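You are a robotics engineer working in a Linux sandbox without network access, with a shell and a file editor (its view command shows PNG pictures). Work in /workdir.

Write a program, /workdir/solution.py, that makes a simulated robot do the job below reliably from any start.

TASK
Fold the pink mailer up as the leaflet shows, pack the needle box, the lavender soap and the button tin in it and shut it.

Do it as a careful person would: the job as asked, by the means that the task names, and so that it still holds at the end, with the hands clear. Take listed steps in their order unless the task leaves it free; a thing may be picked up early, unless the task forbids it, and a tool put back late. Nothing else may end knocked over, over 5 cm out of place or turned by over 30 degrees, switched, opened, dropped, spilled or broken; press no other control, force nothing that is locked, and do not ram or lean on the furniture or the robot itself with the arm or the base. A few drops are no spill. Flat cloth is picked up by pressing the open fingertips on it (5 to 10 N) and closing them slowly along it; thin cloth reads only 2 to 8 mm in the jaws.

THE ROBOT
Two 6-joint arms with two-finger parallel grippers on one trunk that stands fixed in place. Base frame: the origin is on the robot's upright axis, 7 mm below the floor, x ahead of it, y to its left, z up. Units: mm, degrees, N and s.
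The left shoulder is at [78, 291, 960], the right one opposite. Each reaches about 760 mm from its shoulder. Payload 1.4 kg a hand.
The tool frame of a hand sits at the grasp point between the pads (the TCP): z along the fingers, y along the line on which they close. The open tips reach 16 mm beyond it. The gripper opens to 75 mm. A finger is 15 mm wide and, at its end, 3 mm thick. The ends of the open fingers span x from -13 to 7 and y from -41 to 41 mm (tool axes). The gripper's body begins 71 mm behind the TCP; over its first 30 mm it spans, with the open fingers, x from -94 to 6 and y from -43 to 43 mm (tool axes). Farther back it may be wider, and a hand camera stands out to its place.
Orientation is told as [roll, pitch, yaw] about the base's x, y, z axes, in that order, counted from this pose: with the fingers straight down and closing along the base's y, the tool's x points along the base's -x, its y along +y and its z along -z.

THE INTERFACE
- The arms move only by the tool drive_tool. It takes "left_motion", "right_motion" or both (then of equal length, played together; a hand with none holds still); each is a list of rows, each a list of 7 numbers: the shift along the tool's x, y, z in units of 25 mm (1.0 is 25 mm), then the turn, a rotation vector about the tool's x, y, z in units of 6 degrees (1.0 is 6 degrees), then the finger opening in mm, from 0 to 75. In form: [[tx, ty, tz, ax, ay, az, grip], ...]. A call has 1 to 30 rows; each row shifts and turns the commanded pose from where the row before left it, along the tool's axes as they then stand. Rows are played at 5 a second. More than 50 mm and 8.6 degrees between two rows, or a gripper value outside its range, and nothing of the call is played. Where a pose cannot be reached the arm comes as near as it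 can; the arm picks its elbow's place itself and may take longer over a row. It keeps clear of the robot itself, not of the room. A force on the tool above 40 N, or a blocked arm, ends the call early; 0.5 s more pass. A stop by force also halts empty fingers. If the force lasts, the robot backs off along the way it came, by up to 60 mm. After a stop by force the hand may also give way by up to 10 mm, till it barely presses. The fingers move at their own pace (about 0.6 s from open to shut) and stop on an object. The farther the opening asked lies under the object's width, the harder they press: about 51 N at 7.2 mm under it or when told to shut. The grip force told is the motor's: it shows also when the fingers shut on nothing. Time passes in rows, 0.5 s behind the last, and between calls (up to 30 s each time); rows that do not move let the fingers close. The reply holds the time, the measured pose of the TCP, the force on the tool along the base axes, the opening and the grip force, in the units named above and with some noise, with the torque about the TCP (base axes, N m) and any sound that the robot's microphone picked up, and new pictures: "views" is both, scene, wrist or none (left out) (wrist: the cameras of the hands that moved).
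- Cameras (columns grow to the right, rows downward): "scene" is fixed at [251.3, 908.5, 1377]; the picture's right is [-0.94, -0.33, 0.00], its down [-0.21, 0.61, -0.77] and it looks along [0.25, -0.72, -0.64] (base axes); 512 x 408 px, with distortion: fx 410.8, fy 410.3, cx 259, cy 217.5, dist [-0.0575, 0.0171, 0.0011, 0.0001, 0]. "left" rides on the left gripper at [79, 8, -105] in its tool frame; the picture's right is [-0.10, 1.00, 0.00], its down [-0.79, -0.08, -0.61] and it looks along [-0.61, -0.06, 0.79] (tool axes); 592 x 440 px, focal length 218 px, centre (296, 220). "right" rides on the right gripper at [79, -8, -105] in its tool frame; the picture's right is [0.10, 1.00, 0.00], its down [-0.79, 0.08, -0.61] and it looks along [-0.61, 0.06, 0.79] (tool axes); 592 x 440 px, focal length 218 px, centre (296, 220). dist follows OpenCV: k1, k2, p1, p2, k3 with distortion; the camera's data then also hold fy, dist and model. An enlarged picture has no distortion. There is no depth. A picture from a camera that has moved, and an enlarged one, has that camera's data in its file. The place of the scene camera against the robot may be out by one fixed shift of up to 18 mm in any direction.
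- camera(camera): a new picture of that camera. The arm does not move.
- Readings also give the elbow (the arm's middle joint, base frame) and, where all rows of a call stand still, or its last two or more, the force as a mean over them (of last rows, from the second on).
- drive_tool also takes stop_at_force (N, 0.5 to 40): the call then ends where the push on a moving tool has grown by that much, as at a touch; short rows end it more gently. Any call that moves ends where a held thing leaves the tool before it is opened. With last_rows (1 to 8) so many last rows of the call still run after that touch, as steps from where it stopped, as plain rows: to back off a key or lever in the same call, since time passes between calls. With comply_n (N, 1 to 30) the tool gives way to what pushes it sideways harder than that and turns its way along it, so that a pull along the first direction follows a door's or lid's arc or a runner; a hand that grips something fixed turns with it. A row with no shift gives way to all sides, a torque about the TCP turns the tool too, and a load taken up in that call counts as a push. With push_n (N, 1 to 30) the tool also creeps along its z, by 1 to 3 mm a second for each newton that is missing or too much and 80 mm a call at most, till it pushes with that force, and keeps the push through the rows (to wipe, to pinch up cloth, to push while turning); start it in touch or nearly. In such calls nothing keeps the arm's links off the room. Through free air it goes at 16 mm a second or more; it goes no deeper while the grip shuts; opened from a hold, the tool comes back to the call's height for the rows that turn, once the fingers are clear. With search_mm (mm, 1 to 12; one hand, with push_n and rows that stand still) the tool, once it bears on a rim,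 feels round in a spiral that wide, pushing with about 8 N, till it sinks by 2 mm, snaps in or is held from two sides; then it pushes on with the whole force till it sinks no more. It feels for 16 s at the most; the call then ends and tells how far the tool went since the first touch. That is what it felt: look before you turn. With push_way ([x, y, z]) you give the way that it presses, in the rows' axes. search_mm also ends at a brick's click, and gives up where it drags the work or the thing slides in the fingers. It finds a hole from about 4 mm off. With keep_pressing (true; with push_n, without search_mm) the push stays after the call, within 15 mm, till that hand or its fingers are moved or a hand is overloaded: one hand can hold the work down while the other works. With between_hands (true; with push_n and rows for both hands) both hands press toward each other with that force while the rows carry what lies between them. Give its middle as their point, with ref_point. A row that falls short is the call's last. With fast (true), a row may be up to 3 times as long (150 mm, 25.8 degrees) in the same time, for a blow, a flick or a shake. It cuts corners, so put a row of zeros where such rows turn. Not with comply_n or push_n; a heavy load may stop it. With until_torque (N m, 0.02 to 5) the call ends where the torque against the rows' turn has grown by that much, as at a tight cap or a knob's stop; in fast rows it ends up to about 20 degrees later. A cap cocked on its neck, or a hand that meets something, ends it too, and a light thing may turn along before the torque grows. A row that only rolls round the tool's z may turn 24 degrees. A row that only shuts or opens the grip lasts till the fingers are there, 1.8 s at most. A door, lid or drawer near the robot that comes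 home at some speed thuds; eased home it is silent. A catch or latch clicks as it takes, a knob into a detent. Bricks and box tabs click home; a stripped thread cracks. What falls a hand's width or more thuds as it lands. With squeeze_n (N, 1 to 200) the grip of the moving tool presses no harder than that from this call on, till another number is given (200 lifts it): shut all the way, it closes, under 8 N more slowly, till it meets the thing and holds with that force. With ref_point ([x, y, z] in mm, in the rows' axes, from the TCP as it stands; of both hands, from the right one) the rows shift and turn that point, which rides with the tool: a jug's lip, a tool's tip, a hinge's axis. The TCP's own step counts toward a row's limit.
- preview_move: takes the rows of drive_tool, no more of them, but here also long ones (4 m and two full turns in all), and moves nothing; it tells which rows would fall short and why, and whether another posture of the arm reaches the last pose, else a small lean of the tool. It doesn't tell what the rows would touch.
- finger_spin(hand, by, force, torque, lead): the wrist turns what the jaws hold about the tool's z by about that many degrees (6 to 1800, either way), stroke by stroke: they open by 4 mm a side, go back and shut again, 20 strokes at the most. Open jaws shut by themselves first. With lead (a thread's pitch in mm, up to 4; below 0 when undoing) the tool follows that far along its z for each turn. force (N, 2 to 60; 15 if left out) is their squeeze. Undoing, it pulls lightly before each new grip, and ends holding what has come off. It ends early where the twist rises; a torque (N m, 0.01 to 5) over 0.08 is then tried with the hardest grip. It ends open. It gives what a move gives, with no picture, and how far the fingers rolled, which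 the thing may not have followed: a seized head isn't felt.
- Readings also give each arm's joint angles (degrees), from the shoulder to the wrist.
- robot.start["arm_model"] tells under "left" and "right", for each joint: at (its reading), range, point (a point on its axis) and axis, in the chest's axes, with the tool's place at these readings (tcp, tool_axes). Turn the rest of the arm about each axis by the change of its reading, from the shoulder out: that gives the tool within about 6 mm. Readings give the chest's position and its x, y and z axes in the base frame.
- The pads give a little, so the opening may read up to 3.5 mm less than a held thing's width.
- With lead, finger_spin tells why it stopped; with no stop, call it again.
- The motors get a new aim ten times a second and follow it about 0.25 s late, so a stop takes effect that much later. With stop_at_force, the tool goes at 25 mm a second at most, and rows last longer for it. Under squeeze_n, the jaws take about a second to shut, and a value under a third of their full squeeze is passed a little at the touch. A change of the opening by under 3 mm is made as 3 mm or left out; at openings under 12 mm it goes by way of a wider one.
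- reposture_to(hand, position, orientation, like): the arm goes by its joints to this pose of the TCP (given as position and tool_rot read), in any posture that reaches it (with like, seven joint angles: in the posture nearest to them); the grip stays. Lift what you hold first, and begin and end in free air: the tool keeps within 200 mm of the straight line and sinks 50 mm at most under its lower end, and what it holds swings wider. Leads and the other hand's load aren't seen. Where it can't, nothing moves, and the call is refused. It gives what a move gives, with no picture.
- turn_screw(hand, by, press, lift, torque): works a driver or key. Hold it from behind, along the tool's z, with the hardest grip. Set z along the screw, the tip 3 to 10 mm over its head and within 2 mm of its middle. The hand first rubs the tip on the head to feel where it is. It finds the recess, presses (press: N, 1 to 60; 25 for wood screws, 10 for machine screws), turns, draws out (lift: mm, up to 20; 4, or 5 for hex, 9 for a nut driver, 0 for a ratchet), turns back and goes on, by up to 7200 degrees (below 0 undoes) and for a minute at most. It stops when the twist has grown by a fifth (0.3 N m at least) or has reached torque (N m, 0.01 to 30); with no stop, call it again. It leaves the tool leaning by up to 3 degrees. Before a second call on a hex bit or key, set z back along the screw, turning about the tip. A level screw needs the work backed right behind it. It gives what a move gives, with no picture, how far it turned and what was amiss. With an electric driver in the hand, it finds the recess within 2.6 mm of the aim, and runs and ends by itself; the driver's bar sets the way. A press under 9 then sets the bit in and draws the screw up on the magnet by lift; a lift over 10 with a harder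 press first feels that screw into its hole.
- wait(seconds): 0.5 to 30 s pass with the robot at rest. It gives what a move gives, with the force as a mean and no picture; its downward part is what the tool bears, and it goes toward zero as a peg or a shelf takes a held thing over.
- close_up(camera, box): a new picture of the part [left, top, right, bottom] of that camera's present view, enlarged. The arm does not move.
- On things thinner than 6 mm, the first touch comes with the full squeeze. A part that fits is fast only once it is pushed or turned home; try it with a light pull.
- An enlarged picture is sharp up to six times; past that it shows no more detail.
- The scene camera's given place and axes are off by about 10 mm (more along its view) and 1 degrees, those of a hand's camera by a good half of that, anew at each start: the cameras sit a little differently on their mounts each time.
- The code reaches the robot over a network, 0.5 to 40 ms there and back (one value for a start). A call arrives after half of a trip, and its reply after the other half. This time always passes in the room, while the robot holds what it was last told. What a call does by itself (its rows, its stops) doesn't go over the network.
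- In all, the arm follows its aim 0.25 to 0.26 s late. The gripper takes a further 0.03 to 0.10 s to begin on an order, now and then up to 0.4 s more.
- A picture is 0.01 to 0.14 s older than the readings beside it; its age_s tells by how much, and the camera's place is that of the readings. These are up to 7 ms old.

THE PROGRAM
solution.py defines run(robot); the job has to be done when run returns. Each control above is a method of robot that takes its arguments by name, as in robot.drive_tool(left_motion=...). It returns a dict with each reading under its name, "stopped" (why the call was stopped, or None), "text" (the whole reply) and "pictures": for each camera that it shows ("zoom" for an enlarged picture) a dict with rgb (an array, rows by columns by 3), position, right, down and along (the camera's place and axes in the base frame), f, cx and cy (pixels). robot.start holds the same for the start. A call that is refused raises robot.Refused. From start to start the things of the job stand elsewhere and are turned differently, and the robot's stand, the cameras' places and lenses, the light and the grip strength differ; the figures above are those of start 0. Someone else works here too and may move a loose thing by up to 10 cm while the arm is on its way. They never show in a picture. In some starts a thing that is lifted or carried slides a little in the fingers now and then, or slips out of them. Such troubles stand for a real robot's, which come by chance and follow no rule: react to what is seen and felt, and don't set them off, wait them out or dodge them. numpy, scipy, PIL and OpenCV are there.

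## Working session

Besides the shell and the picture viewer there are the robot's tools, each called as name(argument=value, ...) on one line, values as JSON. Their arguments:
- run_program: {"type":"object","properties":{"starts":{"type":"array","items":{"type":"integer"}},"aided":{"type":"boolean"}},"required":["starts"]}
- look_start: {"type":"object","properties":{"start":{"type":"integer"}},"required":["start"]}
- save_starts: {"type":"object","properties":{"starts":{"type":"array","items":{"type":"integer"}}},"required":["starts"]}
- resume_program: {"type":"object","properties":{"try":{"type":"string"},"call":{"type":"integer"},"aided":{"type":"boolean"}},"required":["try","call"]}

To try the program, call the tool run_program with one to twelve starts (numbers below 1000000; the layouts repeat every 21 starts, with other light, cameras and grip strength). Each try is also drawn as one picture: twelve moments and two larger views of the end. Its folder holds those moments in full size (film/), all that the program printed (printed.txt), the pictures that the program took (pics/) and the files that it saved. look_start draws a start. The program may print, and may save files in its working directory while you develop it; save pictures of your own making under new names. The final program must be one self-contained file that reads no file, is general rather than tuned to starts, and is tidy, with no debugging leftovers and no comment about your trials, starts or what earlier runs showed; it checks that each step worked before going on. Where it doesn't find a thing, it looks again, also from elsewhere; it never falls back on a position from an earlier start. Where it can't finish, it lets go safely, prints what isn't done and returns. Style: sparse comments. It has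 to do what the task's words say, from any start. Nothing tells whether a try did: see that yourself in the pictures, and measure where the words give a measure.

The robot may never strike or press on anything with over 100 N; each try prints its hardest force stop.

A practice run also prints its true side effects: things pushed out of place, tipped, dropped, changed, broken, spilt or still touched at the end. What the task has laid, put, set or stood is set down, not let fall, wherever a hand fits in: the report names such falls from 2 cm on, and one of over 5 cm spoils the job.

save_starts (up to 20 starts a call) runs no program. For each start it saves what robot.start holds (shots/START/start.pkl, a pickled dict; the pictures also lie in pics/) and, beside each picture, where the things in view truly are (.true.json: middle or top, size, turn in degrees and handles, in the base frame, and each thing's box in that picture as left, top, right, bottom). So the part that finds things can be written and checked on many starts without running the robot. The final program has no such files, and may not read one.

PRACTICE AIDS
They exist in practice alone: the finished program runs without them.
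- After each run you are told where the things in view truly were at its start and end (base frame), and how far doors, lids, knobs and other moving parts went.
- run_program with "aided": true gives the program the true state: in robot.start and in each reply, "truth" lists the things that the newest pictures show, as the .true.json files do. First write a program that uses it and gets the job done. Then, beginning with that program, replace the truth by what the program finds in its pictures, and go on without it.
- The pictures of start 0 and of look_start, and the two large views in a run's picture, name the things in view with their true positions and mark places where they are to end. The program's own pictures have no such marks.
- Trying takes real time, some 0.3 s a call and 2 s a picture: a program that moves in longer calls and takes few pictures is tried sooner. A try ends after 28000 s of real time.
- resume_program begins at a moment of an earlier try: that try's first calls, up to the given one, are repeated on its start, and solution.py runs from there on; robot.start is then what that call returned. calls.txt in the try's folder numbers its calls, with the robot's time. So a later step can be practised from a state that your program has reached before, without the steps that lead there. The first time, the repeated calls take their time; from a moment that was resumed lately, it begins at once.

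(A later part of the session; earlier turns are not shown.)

```bash
cd /workdir && ./lg.sh 118 36 '>> pack'; ./lg.sh 118 26 '>> pack'; for s in 21 23 25 29 34 38 39 40; do ./lg.sh 118 $s '>> pack' | grep '>> pack' | sed 's/B \[[^|]*|//g; s/S \[[^|]*|//g; s/>> pack //' | cut -c1-330; done
```

```text
--- runs/118_start36
>> pack needle box plan 4 r TROUBLE the needle box is not where it was|== 531 
>> pack needle box plan 4 r off [6 1 -3] 0 held [7 -2 -8] above [9 0 -5] slip [-2 0 -4] drift [2 4 0] put [-51 2 9] 2 0 == 565 [391, 108] y-91 
>> pack lavender soap plan 11 r off [8 -2 -3] 0 held [7 -2 -12] above [9 3 -9] slip [0 -3 -0] drift [1 3 0] put [56 1 10] 0 0 == 597 
>> pack button tin B None 14 29|plan 20 r off [0 3 -1] 60 held [2 4 -6] above [1 4 -3] slip [-1 0 -2] drift [-1 0 0] put [1 6 10] 10 0 == 632 [384, 109] y-91 
>> fold_tuck plan 11 r == 653 [385, 109] y-91 lid=-23 tuck=57 t-=95
>> start_wing 1 B [425 65 -105] 10 1|S [425 65 -105] 5 l|== 665 [425, 62] y-105 i-=86|plan 14 r TROUBLE row 1 (row 1: the arm can't take that pose from this posture; short by 0.0 mm and 3.0 degrees)|== 687 [408, 70] y-98 lid=-26 t-=93 w+=50
>> fold_wing 1 plan 13 r |== 711 
>> start_wing -1 B [425 5 -70] 12 1|S [425 5 -70] 1 l|== 723 [423, 2] y-70 |plan 13 l == 743 [422, 4] y-69 w-=50
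>> fold_wing -1 plan 27 l |== 764 
>> raise_lid plan 33 l plan 10 l == 780 lid=2 t+=93 i+=86
>> tuck_in plan 34 l |== 815 [417, 6] y-68 |plan 1 l |== 828 
>> press_lid plan 1 l == 838 
>> press_lid plan 1 l == 849 
>> press_lid plan 1 l == 861 lid=91 tuck=88 ~ lid=85(91)
>> press_lid B None -5 29|plan 1 l == 872 ~ lid=85(91)|Stopped: press_lid keeps failing Not done: shutting the mailer|DONE|
--- runs/118_start26
>> pack needle box plan 4 r off [1 6 -0] -1 held [2 7 -2] above [8 1 -1] slip [-2 5 -4] drift [-2 5 0] put [-55 4 9] 2 0 TROUBLE the needle box is not seen in the mailer|== 530 [404, 138] y-84 
>> pack needle box == 540 
>> pack lavender soap B [395 35 -90] 4 1|S [395 35 -90] 1 l|== 555 [405, 33] y-90 |plan 4 r off [6 9 -3] 0 held [9 8 -6] above [11 4 -8] slip [1 -3 -4] drift [4 3 0] put [55 -1 10] 0 0 == 585 [405, 32] y-90 
>> pack button tin B None 11 29|plan 17 r off [7 -1 -2] -75 held [13 -2 -10] above [5 3 -7] slip [4 -0 2] drift [-5 -1 0] put [2 -3 10] 6 0 == 619 [402, 32] y-91 
>> fold_tuck B [440 35 -90] 25 6|S [440 35 -90] 1 l|== 630 [449, 29] y-91 |plan 22 r == 651 lid=-16 tuck=55
>> start_wing 1 B [425 65 -105] 11 1|S [425 65 -105] 20 r|== 662 [432, 58] y-106 |plan 12 r == 682 [431, 58] y-107 lid=-20 w+=50
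>> fold_wing 1 plan 22 r |== 703 t-=89
>> start_wing -1 B [410 20 -75] 14 1|S [410 20 -75] 1 l|== 716 [420, 12] y-76 |plan 14 l == 738 [423, 14] y-77 w-=51 t+=89
>> fold_wing -1 B [440 35 -85] 15 4|S [440 35 -85] 3 l|744 slid l -20,-32,41 e -1,-0,-5 F 7,3,-2 w2.2 [446, 28] y-85 |== 752 [449, 25] y-85 |plan 16 l |== 773 lid=-15 w+=90
>> fold_wing -1 B [365 110 -85] 15 23|S [365 110 -85] 27 l|778 slid l -133,-112,46 e -0,2,-1 F 4,3,-2 w2.5 [378, 107] y-85 lid=-17 w-=51|== 785 [377, 108] y-85 |plan 14 l |== 808 
>> raise_lid plan 29 l plan 10 r == 825 [377, 109] y-85 lid=4
>> tuck_in plan 29 l |== 860 [346, 161] y-52 lid=0 tuck=64
>> tuck_in plan 28 l |== 893 [339, 161] y-53 lid=16 tuck=75 i+=86
>> tuck_in plan 28 l |== 927 [338, 161] y-53 lid=32
>> tuck_in plan 27 l |== 960 ~ w+=85(90)|B None -6 29|plan 0 l |== 973 ~ w+=85(90)
>> press_lid plan 0 l == 983 ~ w+=85(90)
>> press_lid plan 0 l == 993 ~ w+=85(90)
>> press_lid plan 0 l == 1004 ~ w+=85(90)
>> press_lid B None -6 29|plan 0 l == 1016 lid=91 tuck=88 ~ w+=82(90)|The mailer is folded, packed and shut.|DONE|
needle box plan 4 r off [-7 11 -1] -1 held [2 2 -2] above [7 0 -4] slip [-2 4 -5] drift [-0 4 0] put [-56 6 10] 2 0 TROUBLE the needle box is not seen in the mailer|== 529 [399, 79] y-84 
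needle box == 539 
lavender soap plan 4 r off [1 5 -0] -1 held [2 4 -5] above [4 4 -6] slip [0 3 -0] drift [1 4 0] put [51 1 10] 0 0 == 570 
button tin B None 12 29|plan 18 r off [-2 9 -1] -45 held [2 3 -6] above [0 0 -5] slip [-3 0 0] drift [-7 -3 0] put [-1 -1 10] -51 0 == 599 
needle box == 581 [380, 241] y-71 |plan 7 l off [5 2 6] 1 held [14 3 -1] above [10 0 -5] slip [-2 -4 -5] drift [-1 3 0] put [-56 -2 9] 1 0 == 610 [381, 241] y-71 ~ tuck=-4(5)
lavender soap == 626 [395, -24] y-90 lid=-20|plan 5 l off [2 -4 1] -1 held [15 1 -5] above [14 6 -6] slip [1 -9 -3] drift [5 2 0] put [53 3 10] -4 0 TROUBLE the lavender soap is not seen in the mailer|== 658 [400, -27] y-90 lid=-25
lavender soap == 668 
button tin == 701 [408, 30] y-91 |B None 15 29|plan 21 r off [0 -3 -1] 120 held [6 4 -9] above [5 3 -6] slip [2 -0 -2] drift [-1 0 0] put [1 1 10] 15 0 == 730 [407, 30] y-91 
needle box plan 2 r off [3 5 -3] 4 held [5 3 -8] above [6 -0 -6] slip [-1 2 -4] drift [-1 1 0] put [-49 -3 10] -1 0 == 504 [475, 36] y-69 
lavender soap B None 11 29|plan 17 r off [5 4 -4] -1 held [6 3 -9] above [7 5 -9] slip [1 0 -2] drift [0 1 0] put [49 -2 10] 2 0 == 538 
button tin B None 14 29|plan 20 r off [-2 5 -2] 15 held [1 3 -6] above [-3 3 -3] slip [-4 0 -1] drift [-8 0 0] put [-2 5 10] -80 0 == 573 [471, 35] y-70 
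needle box plan 4 r off [4 -2 -0] 0 held [11 2 -6] above [13 2 -4] slip [-2 -3 -5] drift [3 3 0] put [-53 4 10] 2 0 == 488 [411, 23] y-87 
lavender soap plan 4 r off [1 -2 -0] -4 held [10 2 -6] above [10 5 -6] slip [1 -3 -4] drift [2 1 0] put [52 2 10] -3 0 == 522 
button tin B None 12 29|plan 18 r off [6 -1 0] 45 held [8 5 -3] above [5 1 -3] slip [3 -0 -2] drift [-5 -2 0] put [1 -2 10] 50 0 == 558 
needle box plan 4 r off [-7 -5 -1] 0 held [4 3 -4] above [5 1 -2] slip [-1 3 -2] drift [-1 2 0] put [-56 4 10] 4 0 TROUBLE the needle box is not seen in the mailer|== 501 [387, 32] y-85 ~ xy[4 -4]
needle box == 511 
lavender soap plan 4 r off [-4 8 -2] 3 held [2 -2 -4] above [5 3 -5] slip [1 -2 -1] drift [-1 -1 0] put [54 1 10] -4 0 == 546 [388, 32] y-85 
button tin B None 11 29|plan 17 r off [-1 1 0] 105 held [-1 3 -4] above [-2 2 -3] slip [-1 0 1] drift [-3 -2 0] put [0 1 10] 9 0 == 581 
needle box plan 3 r TROUBLE the needle box is not where it was|== 527 
needle box plan 4 r off [1 5 -2] -2 held [12 3 -10] above [17 2 -5] slip [-2 -4 -5] drift [1 5 0] put [-54 3 10] 3 0 TROUBLE the needle box is not seen in the mailer|== 564 [400, 161] y-78 
needle box == 574 
lavender soap == 591 [393, -2] y-90 |plan 3 r off [7 -1 -2] 1 held [7 3 -11] above [9 4 -9] slip [0 0 -1] drift [3 4 0] put [53 -1 10] 0 0 == 617 
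button tin B None 14 29|plan 20 r off [3 7 1] 15 ## STOP 631 stopped in row 11 (right hand): the held thing l the tool|held [33 3 42] TROUBLE the button tin is not in the fingers|== 642 
button tin B None 14 29|plan 20 r off [2 3 3] 75 held [3 3 -3] above [2 3 -1] slip [1 0 -1] drift [-5 -2 0] put [-3 2 10] 39 0 == 673 
needle box plan 4 r off [-4 3 -1] 3 held [-0 4 -0] above [10 3 0] slip [-3 6 -6] drift [1 7 0] put [-54 6 10] 5 0 TROUBLE the needle box is not seen in the mailer|== 558 [400, 177] y-82 
needle box == 568 
lavender soap == 583 [399, 81] y-89 |plan 6 r off [5 9 -2] -1 held [2 7 -4] above [7 6 -8] slip [0 1 -1] drift [2 4 0] put [53 1 10] 1 0 == 613 
button tin B None 12 29|plan 18 r off [-2 -1 2] 45 held [8 4 -4] above [2 1 -1] slip [-1 0 -3] drift [-5 -4 0] put [1 -2 10] 18 0 == 649 [397, 81] y-89 
needle box plan 4 r off [3 5 -2] 3 held [-2 2 -2] above [7 1 -4] slip [-2 1 -5] drift [1 1 0] put [-54 2 10] 5 0 == 574 [394, 31] y-83 
lavender soap plan 4 r off [0 5 -5] 1 held [4 2 -8] above [9 4 -10] slip [1 -2 -4] drift [-0 1 0] put [55 -3 10] 0 0 == 606 
button tin B None 12 29|plan 18 r off [-11 -2 -1] 45 held [45 13 35] TROUBLE the button tin is not in the fingers|== 632 
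button tin B None 11 29|plan 17 r off [-13 -3 -1] -120 held [-2 6 -5] above [1 1 -4] slip [-1 -0 -2] drift [-4 -3 0] put [0 0 10] -52 0 == 666 
```

```bash
cd /workdir && sed -n '/>> fold_wing 1/,/== 711/p; /fold_wing -1/,/== 764/p; /tuck_in/,$p' runs/118_start36/log.txt | cut -c1-130; sed -n '/^def tucking/,/^def watching/p; /^def forking/,/^def /p' src/55_strokes.py
```

```text
>> fold_wing 1 plan 13 right 695 g1.00 r 108,69,135 e 1,-4,1 F 2,-3,4 w51.1 [408, 66, 748] y-98 i-=88 w+=70
697 g1.00 r 79,69,136 e 4,-2,0 F 4,-4,2 w51.1 w+=105
699 g1.00 r 57,74,134 e 4,-3,1 F 4,-3,4 w38.1 w+=136
701 g1.00 r 55,80,132 e 6,-0,-0 F 4,-4,2 w10.1 lid=-24 w+=169
703 g1.00 r 51,74,135 e 2,-2,1 F -1,4,-4 w40.2 lid=-26 w+=142
705 g1.00 r 124,69,137 e 1,-1,1 F -1,3,-3 w54.2 back=90 w+=95
== 711 
>> fold_wing -1 plan 27 left 748 g1.00 l -107,76,136 e -0,0,2 F -3,-2,2 w51.1 [421, 6, 748] y-70 w-=68 t+=88 i+=92
750 g1.00 l -77,75,137 e -2,2,1 F -4,-4,2 w51.1 w-=109
752 g1.00 l -53,80,134 e -0,-0,2 F -3,-3,2 w38.1 [422, 6, 748] y-70 lid=-32 w-=140
754 g1.00 l -50,85,131 e -1,2,1 F -1,1,2 w9.8 [421, 6, 748] y-69 lid=-29 w-=170
756 g1.00 l -49,79,133 e -0,-0,1 F -0,3,-4 w39.5 w-=144
758 g1.00 l -122,75,139 e 1,2,3 F 3,1,-4 w53.5 w-=93
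== 764 
>> tuck_in plan 34 left 786 g1.00 l -3,34,213 e -3,-2,2 F 6,7,3 w60.9 tuck=62
788 g0.91 l -1,21,184 e -1,-2,-2 F -3,-2,2 w71.0 lid=10 tuck=82
790 g0.86 l -1,17,166 e -1,-2,-2 F 8,4,3 w71.0 lid=14 tuck=97
792 g0.92 l -1,15,149 e -1,-4,-1 F -7,-5,-1 w71.0 lid=19 tuck=108
794 g1.03 l -1,7,136 e -1,-1,2 F 7,3,3 w50.8 lid=26 tuck=119
796 g1.16 l -1,-1,122 e -1,-0,3 F -0,-1,3 w50.8 lid=36 tuck=122
798 g1.10 l -1,-3,110 e -1,4,2 F 7,1,2 w50.0 lid=43 tuck=129
800 g1.07 l -1,-8,100 e -1,3,2 F 6,0,2 w50.0 lid=52
802 g1.03 l 0,-12,91 e 0,3,3 F 3,0,2 w50.0 lid=60
804 g1.40 l 1,-13,103 e 1,16,10 F -5,-1,4 w68.6 lid=41 tuck=116
807 g1.75 l 1,-15,103 e 1,22,20 F -7,-2,8 w74.9 [422, 6, 748] y-69 tuck=109
809 g1.92 l 1,-27,75 e 1,12,4 F -1,-0,9 w74.9 [421, 6, 748] y-69 lid=80 tuck=98
== 815 [417, 6, 748] y-68 
plan 1 left 818 g1.00 l -1,-32,93 e -1,-1,5 F 0,1,5  
820 g1.38 l -1,-33,91 e -1,-1,15 F 2,3,16  
822 g1.56 l -1,-33,89 e -1,-1,13 F -0,1,23  
== 828 
>> press_lid plan 1 left == 838 
>> press_lid plan 1 left == 849 
>> press_lid plan 1 left == 861 lid=91 tuck=88 ~ lid=85(91)
>> press_lid    best pose None -5 29
plan 1 left == 872  ~ lid=85(91)
Stopped: press_lid keeps failing. Not done: shutting the mailer
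DONE
def forking(shape, side):
    """A stroke in which one finger sweeps a wing round onto the lid, and the other then meets it from behind."""
    corner, axes = shape.on('lid', side * 87, 192)
    outward, normal = side * axes[:, 0], axes[:, 2]

    def point(out, ahead, grip, angle, **more):
        return dict(at=corner + out * outward + (ahead - grip / 2) * normal, grip=grip, options=pinching(normal),
                    shape=shape.folded({('wing', side): angle}), touch=[('wing', side), 'lid'], steady=60, step=10,
                    wish=lambda tools: (angle_to(tools[..., 2], -outward) / 30) ** 2, **more)

    return [point(62, 36, 52, 55), point(20, 39, 52, 70), point(-12, 42, 52, 112),
            point(-34, 28, 38, 142), point(-38, 11, 11, 163, rows=12), point(-38, 30, 40, 140), point(36, 44, 54, 95)]


def tucking(shape, lid, tuck, gap=0, force=0):
def tucking(shape, lid, tuck, gap=0, force=0):
    """A stroke's point with one fingertip on the tuck flap and, once that is bent right in, the other on the lid."""
    shape, tilt = shape.folded({'lid': lid, 'tuck': tuck}), max(lid - 28, 0)
    near, (hinge, axes) = shape.on('tuck', 0, 291, -CARD / 2 - gap)[0], shape.on('lid', 0, 129.8, -CARD / 2)
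    across = shape.way(0, cos(tilt), sin(tilt))
    grip = min((hinge - near) @ axes[:, 2] / (across @ axes[:, 2]) + 18 * (tuck < 120), 75)
    return dict(at=near + across * grip / 2, grip=grip, options=pinching(across), shape=shape, step=8, steady=6, rows=3,
                evenly=True, touch=['lid', 'tuck'], push=force * shape.way(0, sin(18 + lid / 2), -cos(18 + lid / 2)),
                wish=lambda tools: (tools[..., 2] @ shape.way(1, 0) / 0.4) ** 2)


def lowering(shape, lid, tilt, grip):
    """A stroke's point with the rear fingertip on the lid and the other one out in front of the mailer."""
    shape, across = shape.folded({'lid': lid, 'tuck': 180 - lid}), shape.way(0, cos(tilt), sin(tilt))
    return dict(tucking(shape, lid, 180 - lid), at=shape.on('lid', 0, 190, -CARD / 2)[0] - across * grip / 2, grip=grip,
                options=pinching(across), push=-4 * Z, touch=['lid', 'tuck', 'front'], alone=True)


def watching(shape, arm, target, slant):
```

```bash
cd /workdir && cat > exp/sv3.py <<'E'
import pickle,sys,numpy as np,cv2
rows=[]
for a in sys.argv[1:]:
    run,n=a.split('/');V=pickle.load(open(f'/workdir/runs/{run}/look{int(n):04d}.views','rb'))
    ims=[cv2.resize(v['rgb'] if i==2 else v['rgb'][40:320,110:480],(420,320))[...,::-1].copy() for i,v in enumerate(V)];cv2.putText(ims[0],a,(5,20),0,.6,(0,0,255),2);rows.append(np.hstack(ims))
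cv2.imwrite('/workdir/v/a.png',np.vstack(rows))
E
python3 exp/sv3.py 118_start36/838 118_start36/872 118_start26/993
```

```text
(no output)
```

View /workdir/v/a.png

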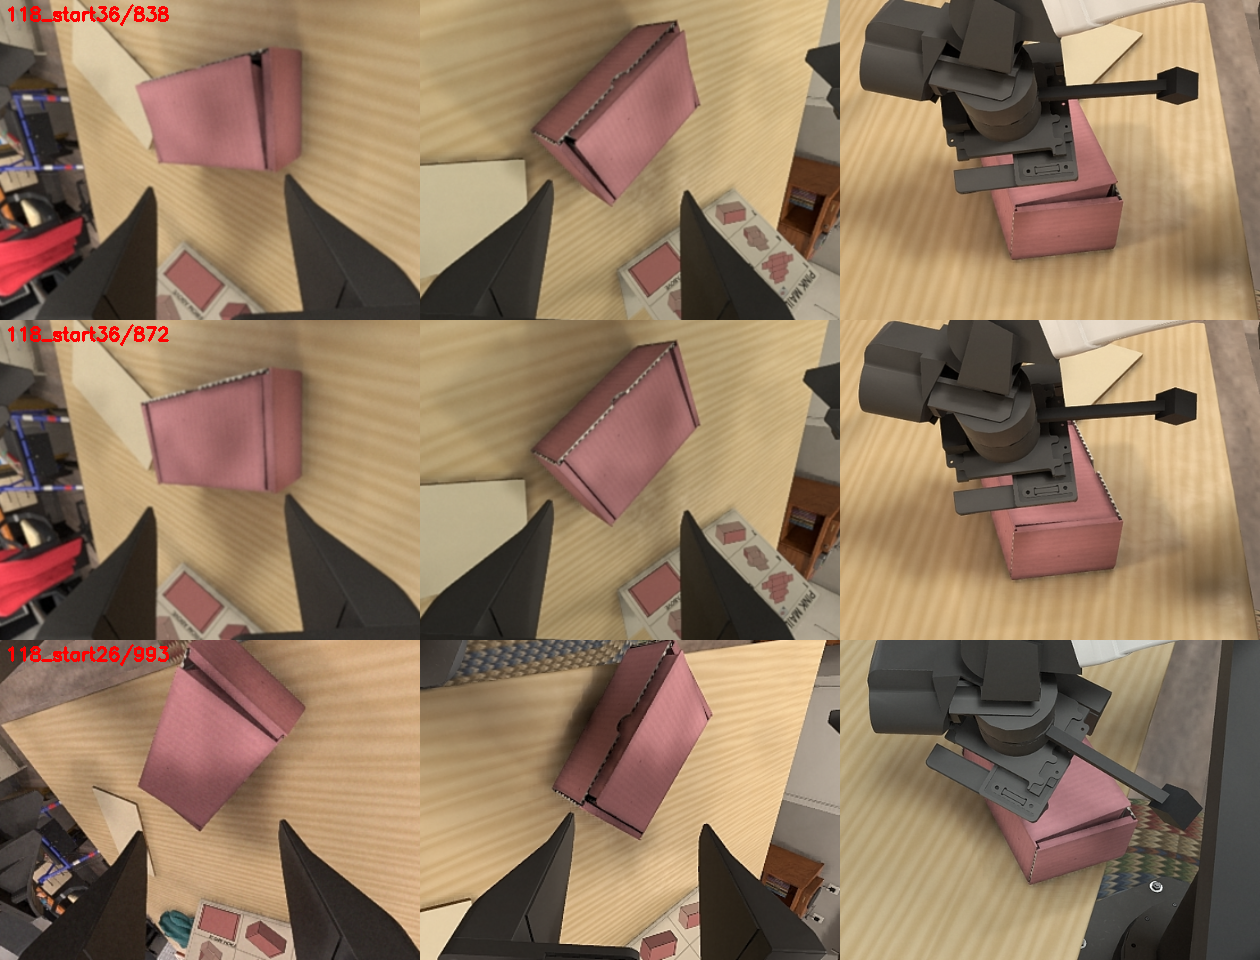

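```bash
cd /workdir && sed -n '/== 785/,$p' runs/118_start26/log.txt | cut -c1-130 | grep -v "^$"; python3 - <<'E'
import pickle,glob,numpy as np
for s in (21,23,25,26,29,34,36,38,39,40):
    f=sorted(glob.glob(f'/workdir/runs/118_start{s}/after*.pkl'))[-1];T=pickle.load(open(f,'rb'))['T'];m=T['pink mailer'];a=np.radians(m['yaw']);R=np.array([[np.cos(a),np.sin(a)],[-np.sin(a),np.cos(a)]])
    print(s,[(list((R@(np.array(T[k]['centre'])-m['centre'])[:2]).round().astype(int).tolist()),round((T[k]['yaw']-m['yaw'])%180-90)) for k in('needle box','button tin','lavender soap') if k in T])
E
```

```text
== 785 [377, 108, 733] y-85 
plan 14 left 791 g1.00 l -108,64,136 e -1,1,-1 F -4,5,-2 w52.0 [376, 110, 733] y-85 w-=66 t+=88 i+=93
793 g1.00 l -78,60,136 e -3,-1,-2 F -4,3,-1 w52.2 lid=-27 w-=108
795 g1.00 l -55,67,134 e -2,-1,-1 F -4,4,-0 w38.5 w-=138
797 g1.00 l -52,74,133 e -3,4,-1 F -1,-4,3 w11.0 [377, 110, 733] y-85 lid=-22 w-=170
799 g1.00 l -51,68,135 e -2,2,-1 F -3,4,-3 w40.0 lid=-25 w-=143
801 g1.00 l -124,62,136 e -1,2,-2 F 3,-4,2 w54.0 w-=94 i-=91
== 808 
>> raise_lid plan 29 left plan 10 right == 825 [377, 109, 733] y-85 lid=4
>> tuck_in plan 29 left 831 g1.00 l 0,37,212 e 0,-0,-0 F 3,6,2 w60.0 
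833 g0.82 l -1,22,184 e -1,-0,-3 F 2,5,3 w70.2 lid=12 tuck=77
835 g0.80 l -1,17,166 e -1,-3,-2 F 4,4,3 w70.2 lid=16 tuck=92
837 g0.86 l -2,13,148 e -2,-5,-1 F 0,-2,4 w70.2 lid=21 tuck=106
839 g0.98 l -2,2,133 e -2,-6,-1 F 2,1,3 w51.0 lid=29 tuck=118
841 g1.09 l -3,-9,116 e -3,-9,-3 F 2,2,2 w51.0 lid=43 tuck=120
843 g1.04 l -3,-10,103 e -3,-4,-5 F 3,1,2 w47.8 lid=51 tuck=129
845 g0.98 l -3,-13,94 e -3,-2,-3 F 3,1,3 w48.2 lid=57
847 g0.90 l -3,-16,85 e -3,-0,-3 F -0,-1,5 w51.5 lid=63
849 g1.14 l -0,-10,100 e -0,18,6 F -3,-1,4 w66.5 lid=37 tuck=120
852 g1.49 l 0,-12,96 e 0,26,13 F -3,-2,8 w75.0 tuck=113
854 g2.00 l 2,-10,86 e 2,29,16 F -2,1,13 w75.0 lid=42 tuck=118
== 860 [346, 161, 733] y-52 lid=0 tuck=64
>> tuck_in plan 28 left 864 g1.00 l -1,43,205 e -1,1,-1 F 4,2,2 w65.8 t+=94
866 g0.69 l -0,25,183 e -0,3,-3 F 4,3,2 w68.8 lid=10 tuck=80
868 g0.60 l -1,21,167 e -1,2,-1 F -1,-1,4 w71.8 lid=14 tuck=94
870 g0.52 l -1,20,149 e -1,1,-1 F -0,0,4 w71.8 lid=19 tuck=112
872 g0.52 l -1,8,134 e -1,0,0 F 0,-0,4 w52.5 lid=26 tuck=123
874 g0.66 l -1,-6,119 e -1,-5,-0 F 3,0,2 w52.5 lid=40 tuck=121
876 g0.79 l -2,-12,107 e -2,-6,-1 F 1,-1,3 w49.5 lid=49 tuck=123
878 g0.83 l -2,-14,95 e -2,-3,-2 F 0,-2,4 w49.5 lid=56 tuck=126
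880 g0.74 l -2,-15,86 e -2,1,-2 F -0,-0,4 w50.0 lid=62 tuck=128
882 g0.79 l -0,-21,95 e -0,7,1 F -1,1,-0 w69.5 lid=53 tuck=109
885 g1.36 l 0,-24,93 e 0,14,10 F -5,-2,10 w73.5 tuck=104
887 g2.00 l 1,-26,91 e 1,13,20 F 1,0,21 w73.8 
== 893 [339, 161, 733] y-53 lid=16 tuck=75 i+=86
>> tuck_in plan 28 left 898 g1.00 l 0,10,176 e 0,-0,-2 F -2,-1,1 w71.8 
900 g0.84 l 1,11,175 e 1,1,-2 F 1,-1,2 w71.8 tuck=78
902 g0.75 l 1,14,161 e 1,1,-2 F -0,-2,2 w72.0 tuck=94
904 g0.73 l 1,17,149 e 1,-1,-1 F 1,-1,3 w72.0 lid=17 tuck=107
906 g0.71 l 1,5,132 e 1,-3,-2 F 0,-0,4 w52.5 lid=24 tuck=120
908 g0.81 l 1,-3,120 e 1,-2,1 F 4,1,3 w49.8 lid=35 tuck=123
910 g0.86 l 1,-9,107 e 1,-3,-1 F 3,-1,2 w49.8 lid=46 tuck=125
912 g0.88 l 0,-13,96 e 0,-2,-2 F -0,-2,3 w49.8 lid=55 w+=92
914 g0.81 l 0,-16,86 e 0,0,-2 F -0,-1,3 w50.0 lid=63
916 g0.97 l 2,-19,98 e 2,9,4 F -0,1,-0 w68.2 lid=49 tuck=112
919 g1.03 l 2,-32,84 e 2,6,1 F -4,-2,3 w75.0 [339, 160, 733] y-53 lid=70 tuck=82 w+=90
921 g1.18 l 2,-36,75 e 2,3,4 F 1,1,10 w75.0 lid=80 tuck=74
== 927 [338, 161, 733] y-53 lid=32
>> tuck_in plan 27 left 931 g1.00 l -1,-15,154 e -1,-0,-1 F -0,-1,2 w75.0 
933 g0.76 l -1,-12,151 e -1,2,-3 F 1,-1,3 w75.0 tuck=80
935 g0.64 l -1,-7,138 e -1,2,-2 F -0,-2,3 w75.0 tuck=95
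937 g0.59 l -1,2,128 e -1,0,-1 F -0,-2,3 w75.0 tuck=110
939 g0.59 l -0,-3,121 e -0,-2,-2 F -1,-0,3 w52.8 lid=35 tuck=121
941 g0.58 l -1,-5,116 e -1,-4,-3 F 3,-1,2 w52.8 lid=38
943 g0.61 l -1,-10,106 e -1,-3,-2 F 1,-1,2 w50.0 lid=48 tuck=125
945 g0.63 l -1,-14,95 e -1,-3,-3 F 0,-1,3 w50.0 lid=57
947 g0.60 l -1,-17,86 e -1,-1,-2 F -5,0,2 w50.0 lid=65
949 g0.61 l -0,-21,94 e -0,7,0 F 0,-0,-0 w68.2 lid=57 tuck=107
952 g0.92 l -0,-31,81 e -0,6,-2 F -5,-1,3 w75.0 lid=75 tuck=101
954 g1.09 l 1,-35,75 e 1,4,4 F -0,0,10 w75.0 lid=81 tuck=98
== 960  ~ w+=85(90)
   best pose None -6 29
plan 0 left 963 g1.00 l -2,-29,88 e -2,2,0 F -1,1,3  
965 g1.23 l -2,-30,85 e -2,3,9 F -1,2,16  
967 g1.25 l -7,-32,78 e -7,0,2 F -1,1,34  
== 973  ~ w+=85(90)
>> press_lid plan 0 left == 983  ~ w+=85(90)
>> press_lid plan 0 left == 993  ~ w+=85(90)
>> press_lid plan 0 left == 1004  ~ w+=85(90)
>> press_lid    best pose None -6 29
plan 0 left == 1016 lid=91 tuck=88 ~ w+=82(90)
The mailer is folded, packed and shut.
DONE
21 [([-56, 5], 2), ([-1, -1], -51), ([51, 1], 0)]
23 [([-56, -2], 0), ([1, 1], 15), ([53, 4], -4)]
25 [([-50, -3], 0), ([-2, 5], -80), ([50, 0], 2)]
26 [([-55, 3], 2), ([2, -3], 6), ([55, -1], 1)]
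29 [([-53, 4], 2), ([1, -2], 50), ([52, 2], -3)]
34 [([-56, 3], 4), ([0, 1], 9), ([54, 1], -4)]
36 [([-51, 3], 2), ([1, 6], 10), ([57, 1], 1)]
38 [([-55, 4], 2), ([-3, 2], 39), ([53, -1], 0)]
39 [([-54, 7], 4), ([1, -2], 18), ([53, 2], 1)]
40 [([-54, 2], 5), ([0, 0], -52), ([55, -3], 0)]
```

```bash
cd /workdir && for d in runs/118_start{21,23,25,29,34,38,39,40} runs/116_start{0,1,9,10,11,12,16,20}; do echo -n "${d:5}: "; sed -n '/>> tuck_in/,/^==/p' $d/log.txt | grep -v "best pose\|shift\|slid" | grep " g[0-9]" | sed -n '9,12p' | sed 's/^[0-9]* //; s/ [lr] [-0-9,]* e/ e/; s/F [-0-9,]* //; s/\[.*y-[0-9]* //; s/\(w[0-9]*\)\.[0-9]/\1/' | tr '\n' '|'; echo; done
```

```text
118_start21: g1.21 e -1,1,1 w51 lid=63|g1.22 e 0,8,0 w68 lid=59 tuck=107|g1.02 e -0,7,1 w75 lid=74 tuck=102|g1.06 e 1,5,1 w75 lid=89 tuck=91|
118_start23: g1.96 e -0,-5,-6 w50 lid=75|g1.57 e -1,3,-10 w67 lid=71 tuck=103|g0.89 e -1,7,-3 w75 back=91 lid=77 tuck=100|g0.87 e 0,5,-1 w75 lid=90 tuck=90|
118_start25: g0.82 e 2,4,-2 w50 lid=66|g1.05 e 3,16,7 w68 lid=44 tuck=119|g0.92 e 1,9,-2 w74 lid=79 tuck=99|g0.94 e 3,8,1 w74 lid=91 tuck=88|
118_start29: g0.99 e -3,-3,-3 w50 lid=68|g0.91 e 2,7,-2 w68 lid=58 tuck=107|g0.90 e 2,6,-3 w72 lid=74 tuck=102|g0.80 e 2,4,-3 w72 lid=89 tuck=90|
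118_start34: g1.04 e -0,-3,-3 w52 lid=68|g1.02 e 1,5,-1 w69 lid=59 tuck=107|g0.95 e 0,7,-1 w73 lid=77 tuck=100 t+=93|g0.89 e 1,4,-2 w73 lid=91 tuck=88|
118_start38: g1.16 e -4,2,0 w49 lid=63 tuck=129|g1.09 e -2,5,-2 w69 lid=60 tuck=108|g1.05 e -2,8,1 w75 lid=72 tuck=104|g0.96 e -1,5,-2 w75 lid=91 tuck=88|
118_start39: g1.09 e -0,2,2 w50 lid=58|g1.46 e 0,17,10 w68 lid=40 tuck=114|g1.69 e 0,25,18 w74 tuck=109|g1.53 e -1,5,-4 w73 lid=91 tuck=88|
118_start40: g0.84 e -2,-0,0 w52 lid=61|g0.89 e -1,7,1 w69 lid=54 tuck=108|g0.88 e -1,6,-3 w73 lid=76 tuck=101|g0.91 e -0,4,1 w73 lid=86 tuck=93|
116_start0: g1.36 e -3,-1,-3 w52 lid=75|g1.12 e -1,6,-6 w68 lid=70 tuck=104|g0.86 e -1,8,-4 w75 back=91 lid=80 tuck=98|g0.89 e 0,7,1 w75 lid=90 tuck=90|
116_start1: g1.63 e -4,-0,-7 w50 lid=76 tuck=113 w+=101|g1.23 e -3,7,-11 w68 back=91 lid=71 tuck=103 w+=99|g0.96 e -3,10,-1 w74 lid=74 w+=97|g0.98 e -2,9,1 w74 lid=87 tuck=92|
116_start9: g1.43 e -0,-4,-5 w50 back=89 lid=71|g1.19 e 1,7,-7 w67 lid=66 tuck=104|g0.95 e 1,9,-1 w75 lid=74 tuck=102|g1.17 e 1,7,6 w75 lid=80 tuck=98|
116_start10: g1.50 e 2,-4,-6 w50 lid=74|g1.28 e 1,8,-6 w67 lid=68 tuck=104|g1.19 e 0,12,5 w74 |g1.47 e 1,8,8 w74 back=90 lid=80 tuck=98|
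116_start11: g2.00 e 1,-4,1 w50 lid=69|g1.74 e -0,5,-7 w68 tuck=104|g0.95 e -0,8,-1 w74 back=91 lid=76 tuck=101|g0.93 e -0,7,-1 w74 lid=91 tuck=89|
116_start12: g1.52 e -2,-5,-4 w50 lid=73 w+=99|g1.29 e -0,5,-6 w67 lid=66 tuck=105 w+=97|g0.96 e -0,8,-1 w75 back=91 lid=74 tuck=102|g0.86 e 1,6,-3 w75 lid=92 tuck=88|
116_start16: g1.63 e -2,-2,-5 w52 lid=69|g1.52 e -1,6,-3 w68 lid=62 tuck=105|g1.08 e -1,8,2 w75 lid=70 tuck=104|g1.04 e 0,5,-1 w75 back=91 lid=88 tuck=92|
116_start20: g1.54 e -6,-5,-6 w52 lid=71 tuck=111|g1.32 e -2,2,-6 w67 lid=66 tuck=105|g0.97 e -2,5,-1 w75 lid=74 tuck=102|g1.12 e -0,3,4 w75 lid=81 tuck=98|
```

```bash
cd /workdir && for s in 118_start21/251 118_start26/213; do OMP_NUM_THREADS=1 python3 exp/replay.py $s 2>&1 | sed -n '1,4p;$p'; done; grep -h -B1 -A2 "STOP 254" runs/118_start21/log.txt | cut -c1-200;  grep -h -A2 "STOP 218" runs/118_start26/log.txt | cut -c1-200; sed -n '/^def pins/,/^def /p' src/55_strokes.py
```

```text
plan 14 right l [-130.    0.    1.] z [ 0.5 -0.2 -0.9] x [-0.7  0.4 -0.5] [ -9.  14. 156.  -6. -25.  63.]
r [132.  31.  79.] z [-0.4  0.4 -0.8] x [ 0.3 -0.8 -0.6] [ 32.  62.  50.  47.  30. -32.]
r [115.  46.  51.] z [-0.4  0.4 -0.8] x [ 0.3 -0.8 -0.6] [ 34.  67.  46.  44.  29. -30.]
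r [113.  44.  51.] z [-0.4  0.4 -0.8] x [ 0.3 -0.8 -0.6] [ 34.  66.  48.  43.  29. -30.]
252 r 20; 253 l 25; 254 r 24; 255 r 3; 256 r 7; 257 r 4; 258 r 3; 259 r 3; 260 r 3; 261 r 12; 262 r 4; 263 r 4; 264 r 4; 265 r 3; 266 l 5; 267 r 14; 268 l 17; 
   best pose None 26 29
plan 32 right l [-65.   0.   1.] z [ 0.2  0.5 -0.9] x [ 0.  -0.9 -0.5] [-16.  34. 122.  -4. -13.   1.]
r [160.  80.  51.] z [-0.8  0.3 -0.5] x [ 0.3 -0.5 -0.8] [ 17.  33. 141. -50.  31.   3.]
r [130.  74.  40.] z [-0.8  0.3 -0.5] x [ 0.3 -0.5 -0.8] [ 22.  37. 138. -53.  27.   6.]
214 l 24; 215 r 24; 216 r 3; 217 r 7; 218 r 4; 219 r 4; 220 r 4; 221 r 12; 222 r 3; 223 r 3; 224 r 4; 225 r 3; 226 l 7; 227 r 17; 228 l 16; 
== 251 [384, 123, 738] y-45 front=83
plan 14 right    ## STOP 254 stopped in row 8 (left hand): the force on the tool passed its limit at 44 N (the readings are from after the stop); the commanded pose is now the measured one
TROUBLE stopped in row 8 (left hand): the force on the tool passed its limit at 44 N (the readings are from after the stop); the commanded pose is now the measured one
== 263 back=70
plan 32 right    ## STOP 218 stopped in row 7 (left hand): the force on the tool passed its limit at 40 N (the readings are from after the stop); the commanded pose is now the measured one
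TROUBLE stopped in row 7 (left hand): the force on the tool passed its limit at 40 N (the readings are from after the stop); the commanded pose is now the measured one
== 227 [418, 84, 733] y-111 be+=9
def pins(shape, spots, force=14, **more):
    """Holds that press the shut fingertips on some spots of the flat card."""
    return [dict(at=shape.at(*spot, CARD / 2), push=-force * Z, shape=shape, wish=upright, **more) for spot in spots]


def clasp(shape, wall, side, force=14):
```

```bash
cd /workdir && grep -n "55.5\|slot" src/30_model.py src/42_table.py | head; python3 - <<'E'
import sys;sys.path.insert(0,'exp')
from ed import *
sub('src/60_work.py','''                      dict(push=point['push'], rows=3), squeeze_n=22)
        self.holder = arm
''','''                      dict(push=0.6 * point['push'], rows=2), squeeze_n=22)
        self.holder, spare = arm, max(32 - np.linalg.norm(arm.felt), 0) / np.linalg.norm(point['push'])
        self.rig.move(arm, dict(push=min(0.6 + 0.7 * spare, 1) * point['push'], rows=2))
''')
sub('src/60_work.py','''        self.rig.move(arm, dict(at=arm.aim[0] + np.clip(arm.aim[0] - arm.tip, -12, 12) * [1, 1, 0], rows=3))
        self.rig.move(arm, *path[-2:])
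''','''        farther = arm.aim[0] + np.clip(arm.aim[0] - arm.tip, -12, 12) * [1, 1, 0]
        if arm.slack(farther, arm.aim[1]) > 0:
            self.rig.move(arm, dict(at=farther, rows=3))
        self.rig.move(arm, *path[-2:])
''')
sub('src/55_strokes.py',"options=pinching(across), push=-4 * Z, touch=['lid', 'tuck', 'front'], alone=True)",
 "options=pinching(across), push=-4.5 * shape.way(0, cos(lid), sin(lid)), touch=['lid', 'tuck', 'front'], alone=True)")
sub('src/70_job.py',"((64, 14, 68), (78, 8, 75)","((65, 14, 68), (78, 8, 75)")
between('src/70_job.py','    def press_lid(self):','    def to_do(self):','''    def press_lid(self):
        """Press the lid's front home, and feel how high it then lies against the lid's back."""
        def recipe(mailer):
            shapes = [mailer.folded({'lid': angle, 'tuck': 180 - angle}) for angle in angles(min(mailer['lid'], 85), 90)]
            front, back = poking(shapes, 'lid', (0, 220), 6), poking(shapes[-1:] * 2, 'lid', (0, 145), 6)
            return [[dict(point, wish=upright, steady=900) for point in (*front, front[0], *back, back[0])]], ()

        arm, path = self.prepare(recipe, SQUARE)
        self.guide(arm, path[1:-5] + [dict(push=-(11 + 4 * self.failures) * Z, rows=8)])
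        self.rig.move(arm, dict(push=0 * Z, rows=3), dict(path[-6], rows=3))
        front = arm.tip[2]
        self.rig.move(arm, dict(push=0 * Z), *path[-5:-2], dict(path[-2], rows=3))
        felt = 90 - np.degrees((front - arm.tip[2]) / 75)
        print('felt', round(felt, 1), end=' ')  # DEBUG
        self.rig.move(arm, dict(push=0 * Z), path[-1])
        self.look({'lid': felt, 'tuck': 180 - felt})
        if self.mailer['lid'] > 81:
            self.mailer['lid'] = felt

''')
sub('src/70_job.py',"if mailer['lid'] < 88:","if mailer['lid'] < 87:")
E
```

```text
src/30_model.py:200:    def __init__(self, name, size, slot, colour):
src/30_model.py:201:        self.name, self.size, self.slot, self.colour = name, vec(*size), slot, colour
src/30_model.py:228:    return [Thing('needle box', (85, 45, 16), (-55.5, 5), green), Thing('lavender soap', (75, 50, 17), (53, 5), purple),
```

```bash
cd /workdir && sed -n 228,230p src/30_model.py; sed -i 's/(-55.5, 5)/(-55, 5)/; s/(53, 5)/(51.5, 5)/; s/(-2.5, 0)/(-3.5, 0)/' src/30_model.py; sed -i 's/point(-38, 11, 11, 163, rows=12)/point(-38, 11.5, 11.5, 163, rows=12)/' src/55_strokes.py
./build.sh exp/full.py; cat exp/full.py; OMP_NUM_THREADS=1 timeout 550 python3 exp/walk.py 7 9 14 2>&1 | tail -8 | cut -c1-300
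```

```text
    return [Thing('needle box', (85, 45, 16), (-55.5, 5), green), Thing('lavender soap', (75, 50, 17), (53, 5), purple),
            Thing('button tin', (51, 51, 17), (-2.5, 0), blue)]

for n in 'roll_side','tuck_in','fold_wing': loud(n)
run=logged(run)
9 1250s cpu 35 shifts 4
7 1455s cpu 72 shifts 9
14 1774s cpu 145 shifts 24 fold_earb1=30
```

run_program(starts=[22,24,27,30,31,32,33,37,41,49,56,57], aided=true)

```text
start 22: the program ran to its end; ended at 1878 s after 841 calls; force stops 0; side effects: none; picture: runs/120_start22/film.png
truly, at the start (base frame, mm): pink mailer middle [431.0, 182.0, 737.0], turned -70.0 degrees; needle box middle [375.0, -245.0, 752.0], turned 26.0 degrees; pink mailer inside top [435.0, 183.0, 739.0], turned -70.0 degrees; lavender soap middle [339.0, -157.0, 752.0], turned 17.0 degrees; button tin middle [411.0, -333.0, 752.0], turned 22.0 degrees; narrow cream board middle [375.0, -245.0, 740.0], turned 22.0 degrees; pink mailer front wall middle [344.0, 150.0, 737.0], turned to 0.0 degrees (shut 90.0, open 0.0); pink mailer right front ear middle [386.0, 37.0, 737.0], turned to -0.0 degrees (shut 90.0, open 0.0); pink mailer left front ear middle [304.0, 263.0, 737.0], turned to -0.0 degrees (shut 90.0, open 0.0); pink mailer right outer wall middle [477.0, 55.0, 737.0], turned to -0.0 degrees (shut 90.0, open 0.0); pink mailer left outer wall middle [385.0, 308.0, 737.0], turned to -0.0 degrees (shut 90.0, open 0.0); pink mailer right wall top middle [491.0, 17.0, 737.0], turned to 0.0 degrees (shut 90.0, open 0.0); pink mailer back wall middle [519.0, 213.0, 737.0], turned to -0.0 degrees (shut 90.0, open 0.0); pink mailer left wall top middle [372.0, 346.0, 737.0], turned to 0.0 degrees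 (shut 90.0, open 0.0); pink mailer right inner wall middle [504.0, -20.0, 737.0], turned to 0.0 degrees (shut 90.0, open 0.0); pink mailer right back ear middle [558.0, 100.0, 737.0], turned to 0.0 degrees (shut 90.0, open 0.0)
truly, at the end (base frame, mm): narrow cream board middle [375.0, -245.0, 740.0], turned 22.0 degrees; pink mailer left wall top middle [407.0, 111.0, 810.0], turned to 90.4 degrees (shut 90.0, open 0.0); pink mailer left outer wall middle [405.0, 114.0, 774.0], turned to 89.6 degrees (shut 90.0, open 0.0); pink mailer left lid wing middle [412.0, 102.0, 781.0], turned to 93.8 degrees (shut 90.0, open 0.0); pink mailer right front ear middle [445.0, -78.0, 773.0], turned to 89.5 degrees (shut 90.0, open 0.0); pink mailer right wall top middle [474.0, -67.0, 810.0], turned to 93.1 degrees (shut 90.0, open 0.0); pink mailer right outer wall middle [476.0, -70.0, 774.0], turned to 89.6 degrees (shut 90.0, open 0.0); pink mailer right inner wall middle [473.0, -63.0, 774.0], turned to 86.4 degrees (shut 90.0, open 0.0); pink mailer right lid wing middle [473.0, -58.0, 781.0], turned to 91.5 degrees (shut 90.0, open 0.0)
truly, parts that move: pink mailer front wall turns from 90 (shut) to 0 (open) degrees: 0 at the start, 0 to 155.5 on the way, 89.3 at the end; pink mailer right front ear turns from 90 (shut) to 0 (open) degrees: -0 at the start, -58.4 to 145.1 on the way, 89.5 at the end; pink mailer left front ear turns from 90 (shut) to 0 (open) degrees: -0 at the start, -58.4 to 145 on the way, 89.5 at the end; pink mailer right outer wall turns from 90 (shut) to 0 (open) degrees: -0 at the start, -0 to 90.6 on the way, 89.6 at the end; pink mailer left outer wall turns from 90 (shut) to 0 (open) degrees: -0 at the start, -0 to 90.3 on the way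, 89.6 at the end; pink mailer right wall top turns from 90 (shut) to 0 (open) degrees: 0 at the start, 0 to 94.9 on the way, 93.1 at the end; pink mailer back wall turns from 90 (shut) to 0 (open) degrees: -0 at the start, -0.4 to 146 on the way, 91 at the end; pink mailer left wall top turns from 90 (shut) to 0 (open) degrees: 0 at the start, -0.9 to 93.9 on the way, 90.4 at the end
The mailer is folded, packed and shut.
DONE

start 24: the program ran to its end; ended at 2040 s after 864 calls; force stops 0; side effects: none; picture: runs/120_start24/film.png
truly, at the start (base frame, mm): pink mailer middle [438.0, 219.0, 745.0], turned -35.0 degrees; needle box middle [556.0, -175.0, 759.0], turned -98.0 degrees; pink mailer inside top [440.0, 222.0, 746.0], turned -35.0 degrees; lavender soap middle [649.0, -195.0, 760.0], turned -107.0 degrees; button tin middle [464.0, -155.0, 760.0], turned -102.0 degrees; pink mailer front wall middle [385.0, 143.0, 745.0], turned to 0.0 degrees (shut 90.0, open 0.0); pink mailer left front ear middle [287.0, 212.0, 745.0], turned to -0.0 degrees (shut 90.0, open 0.0); pink mailer left outer wall middle [327.0, 296.0, 745.0], turned to -0.0 degrees (shut 90.0, open 0.0); pink mailer left wall top middle [294.0, 318.0, 745.0], turned to 0.0 degrees (shut 90.0, open 0.0); pink mailer right front ear middle [485.0, 75.0, 745.0], turned to -0.0 degrees (shut 90.0, open 0.0); pink mailer back wall middle [491.0, 295.0, 745.0], turned to -0.0 degrees (shut 90.0, open 0.0); pink mailer left inner wall middle [262.0, 341.0, 745.0], turned to 0.0 degrees (shut 90.0, open 0.0); pink mailer left back ear middle [391.0, 363.0, 745.0], turned to 0.0 degrees (shut 90.0, open 0.0); pink mailer right outer wall middle [549.0, 142.0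, 745.0], turned to -0.0 degrees (shut 90.0, open 0.0); pink mailer right wall top middle [582.0, 119.0, 745.0], turned to 0.0 degrees (shut 90.0, open 0.0); pink mailer right back ear middle [589.0, 226.0, 745.0], turned to 0.0 degrees (shut 90.0, open 0.0)
truly, at the end (base frame, mm): pink mailer left wall top middle [398.0, 209.0, 818.0], turned to 90.4 degrees (shut 90.0, open 0.0); pink mailer left outer wall middle [397.0, 212.0, 782.0], turned to 89.6 degrees (shut 90.0, open 0.0); pink mailer left lid wing middle [402.0, 200.0, 789.0], turned to 92.5 degrees (shut 90.0, open 0.0); pink mailer lid middle [421.0, 117.0, 816.0], turned to 91.4 degrees (shut 90.0, open 0.0); pink mailer front wall middle [366.0, 103.0, 781.0], turned to 89.3 degrees (shut 90.0, open 0.0); pink mailer tuck flap middle [368.0, 103.0, 780.0], turned to 88.3 degrees (shut 90.0, open 0.0); pink mailer back wall middle [475.0, 130.0, 782.0], turned to 91.0 degrees (shut 90.0, open 0.0); narrow cream board middle [557.0, -175.0, 747.0], turned -102.0 degrees
truly, parts that move: pink mailer front wall turns from 90 (shut) to 0 (open) degrees: 0 at the start, 0 to 151.8 on the way, 89.3 at the end; pink mailer left front ear turns from 90 (shut) to 0 (open) degrees: -0 at the start, -45.5 to 144.1 on the way, 89.5 at the end; pink mailer left outer wall turns from 90 (shut) to 0 (open) degrees: -0 at the start, -0 to 90.3 on the way, 89.6 at the end; pink mailer left wall top turns from 90 (shut) to 0 (open) degrees: 0 at the start, -1.5 to 94 on the way, 90.4 at the end; pink mailer right front ear turns from 90 (shut) to 0 (open) degrees: -0 at the start, -45.5 to 137.2 on the way, 89.5 at the end; pink mailer back wall turns from 90 (shut) to 0 (open) degrees: -0 at the start, -0.4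 to 143.3 on the way, 91 at the end; pink mailer left inner wall turns from 90 (shut) to 0 (open) degrees: 0 at the start, 0 to 132.3 on the way, 89 at the end; pink mailer left back ear turns from 90 (shut) to 0 (open) degrees: 0 at the start, -18 to 145.7 on the way, 89.5 at the end
The mailer is folded, packed and shut.
DONE

start 27: the program ran to its end; ended at 2354 s after 993 calls; force stops 0; side effects: none; picture: runs/120_start27/film.png
truly, at the start (base frame, mm): pink mailer middle [423.0, 362.0, 742.0], turned -53.0 degrees; needle box middle [594.0, -40.0, 757.0], turned -168.0 degrees; pink mailer inside top [426.0, 364.0, 744.0], turned -53.0 degrees; lavender soap middle [608.0, -134.0, 757.0], turned -177.0 degrees; button tin middle [580.0, 54.0, 757.0], turned -172.0 degrees; pink mailer front wall middle [349.0, 306.0, 742.0], turned to 0.0 degrees (shut 90.0, open 0.0); pink mailer right front ear middle [422.0, 211.0, 742.0], turned to -0.0 degrees (shut 90.0, open 0.0); pink mailer left front ear middle [277.0, 402.0, 742.0], turned to -0.0 degrees (shut 90.0, open 0.0); pink mailer right outer wall middle [504.0, 254.0, 742.0], turned to -0.0 degrees (shut 90.0, open 0.0); pink mailer left outer wall middle [341.0, 469.0, 742.0], turned to -0.0 degrees (shut 90.0, open 0.0); pink mailer right wall top middle [528.0, 222.0, 742.0], turned to 0.0 degrees (shut 90.0, open 0.0); pink mailer back wall middle [497.0, 418.0, 742.0], turned to -0.0 degrees (shut 90.0, open 0.0); pink mailer left wall top middle [317.0, 501.0, 742.0], turned to 0.0 degrees (shut 90.0, open 0.0); pink mailer right inner wall middle [552.0, 191.0, 742.0], turned to 0.0 degrees (shut 90.0, open 0.0); pink mailer right back ear middle [568.0, 321.0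, 742.0], turned to 0.0 degrees (shut 90.0, open 0.0); pink mailer left back ear middle [423.0, 513.0, 742.0], turned to 0.0 degrees (shut 90.0, open 0.0)
truly, at the end (base frame, mm): needle box middle [410.0, 26.0, 752.0], turned -156.0 degrees; lavender soap middle [436.0, -71.0, 752.0], turned -161.0 degrees; pink mailer right wall top middle [453.0, -112.0, 815.0], turned to 93.0 degrees (shut 90.0, open 0.0); pink mailer right front ear middle [423.0, -122.0, 778.0], turned to 89.5 degrees (shut 90.0, open 0.0); pink mailer right lid wing middle [448.0, -102.0, 795.0], turned to 95.7 degrees (shut 90.0, open 0.0); pink mailer right outer wall middle [454.0, -115.0, 779.0], turned to 89.6 degrees (shut 90.0, open 0.0); pink mailer right inner wall middle [452.0, -108.0, 779.0], turned to 86.4 degrees (shut 90.0, open 0.0); pink mailer left wall top middle [392.0, 69.0, 815.0], turned to 87.8 degrees (shut 90.0, open 0.0); pink mailer left outer wall middle [391.0, 72.0, 779.0], turned to 89.6 degrees (shut 90.0, open 0.0); pink mailer left lid wing middle [394.0, 58.0, 795.0], turned to 95.0 degrees (shut 90.0, open 0.0); pink mailer tuck flap middle [372.0, -39.0, 795.0], turned to 96.2 degrees (shut 90.0, open 0.0); pink mailer front wall middle [369.0, -40.0, 778.0], turned to 89.2 degrees (shut 90.0, open 0.0); pink mailer lid middle [424.0, -21.0, 822.0], turned to 82.5 degrees (shut 90.0, open 0.0)
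truly, parts that move: pink mailer front wall turns from 90 (shut) to 0 (open) degrees: 0 at the start, 0 to 148.7 on the way, 89.2 at the end; pink mailer right front ear turns from 90 (shut) to 0 (open) degrees: -0 at the start, -33.1 to 144.5 on the way, 89.5 at the end; pink mailer left front ear turns from 90 (shut) to 0 (open) degrees: -0 at the start, -33.1 to 145.8 on the way, 89.5 at the end; pink mailer right outer wall turns from 90 (shut) to 0 (open) degrees: -0 at the start, -0 to 92.2 on the way, 89.6 at the end; pink mailer left outer wall turns from 90 (shut) to 0 (open) degrees: -0 at the start, -0.1 to 90.3 on the way, 89.6 at the end; pink mailer right wall top turns from 90 (shut) to 0 (open) degrees: 0 at the start, -1.1 to 94.7 on the way, 93 at the end; pink mailer back wall turns from 90 (shut) to 0 (open) degrees: -0 at the start, -0.1 to 143.1 on the way, 90.4 at the end; pink mailer left wall top turns from 90 (shut) to 0 (open) degrees: 0 at the start, -1.6 to 90.9 on the way, 87.8 at the end
Stopped: press_lid keeps failing. Not done: shutting the mailer
DONE

start 30: the program ran to its end; ended at 1759 s after 776 calls; force stops 1, the hardest at 40 N; side effects: none; picture: runs/120_start30/film.png
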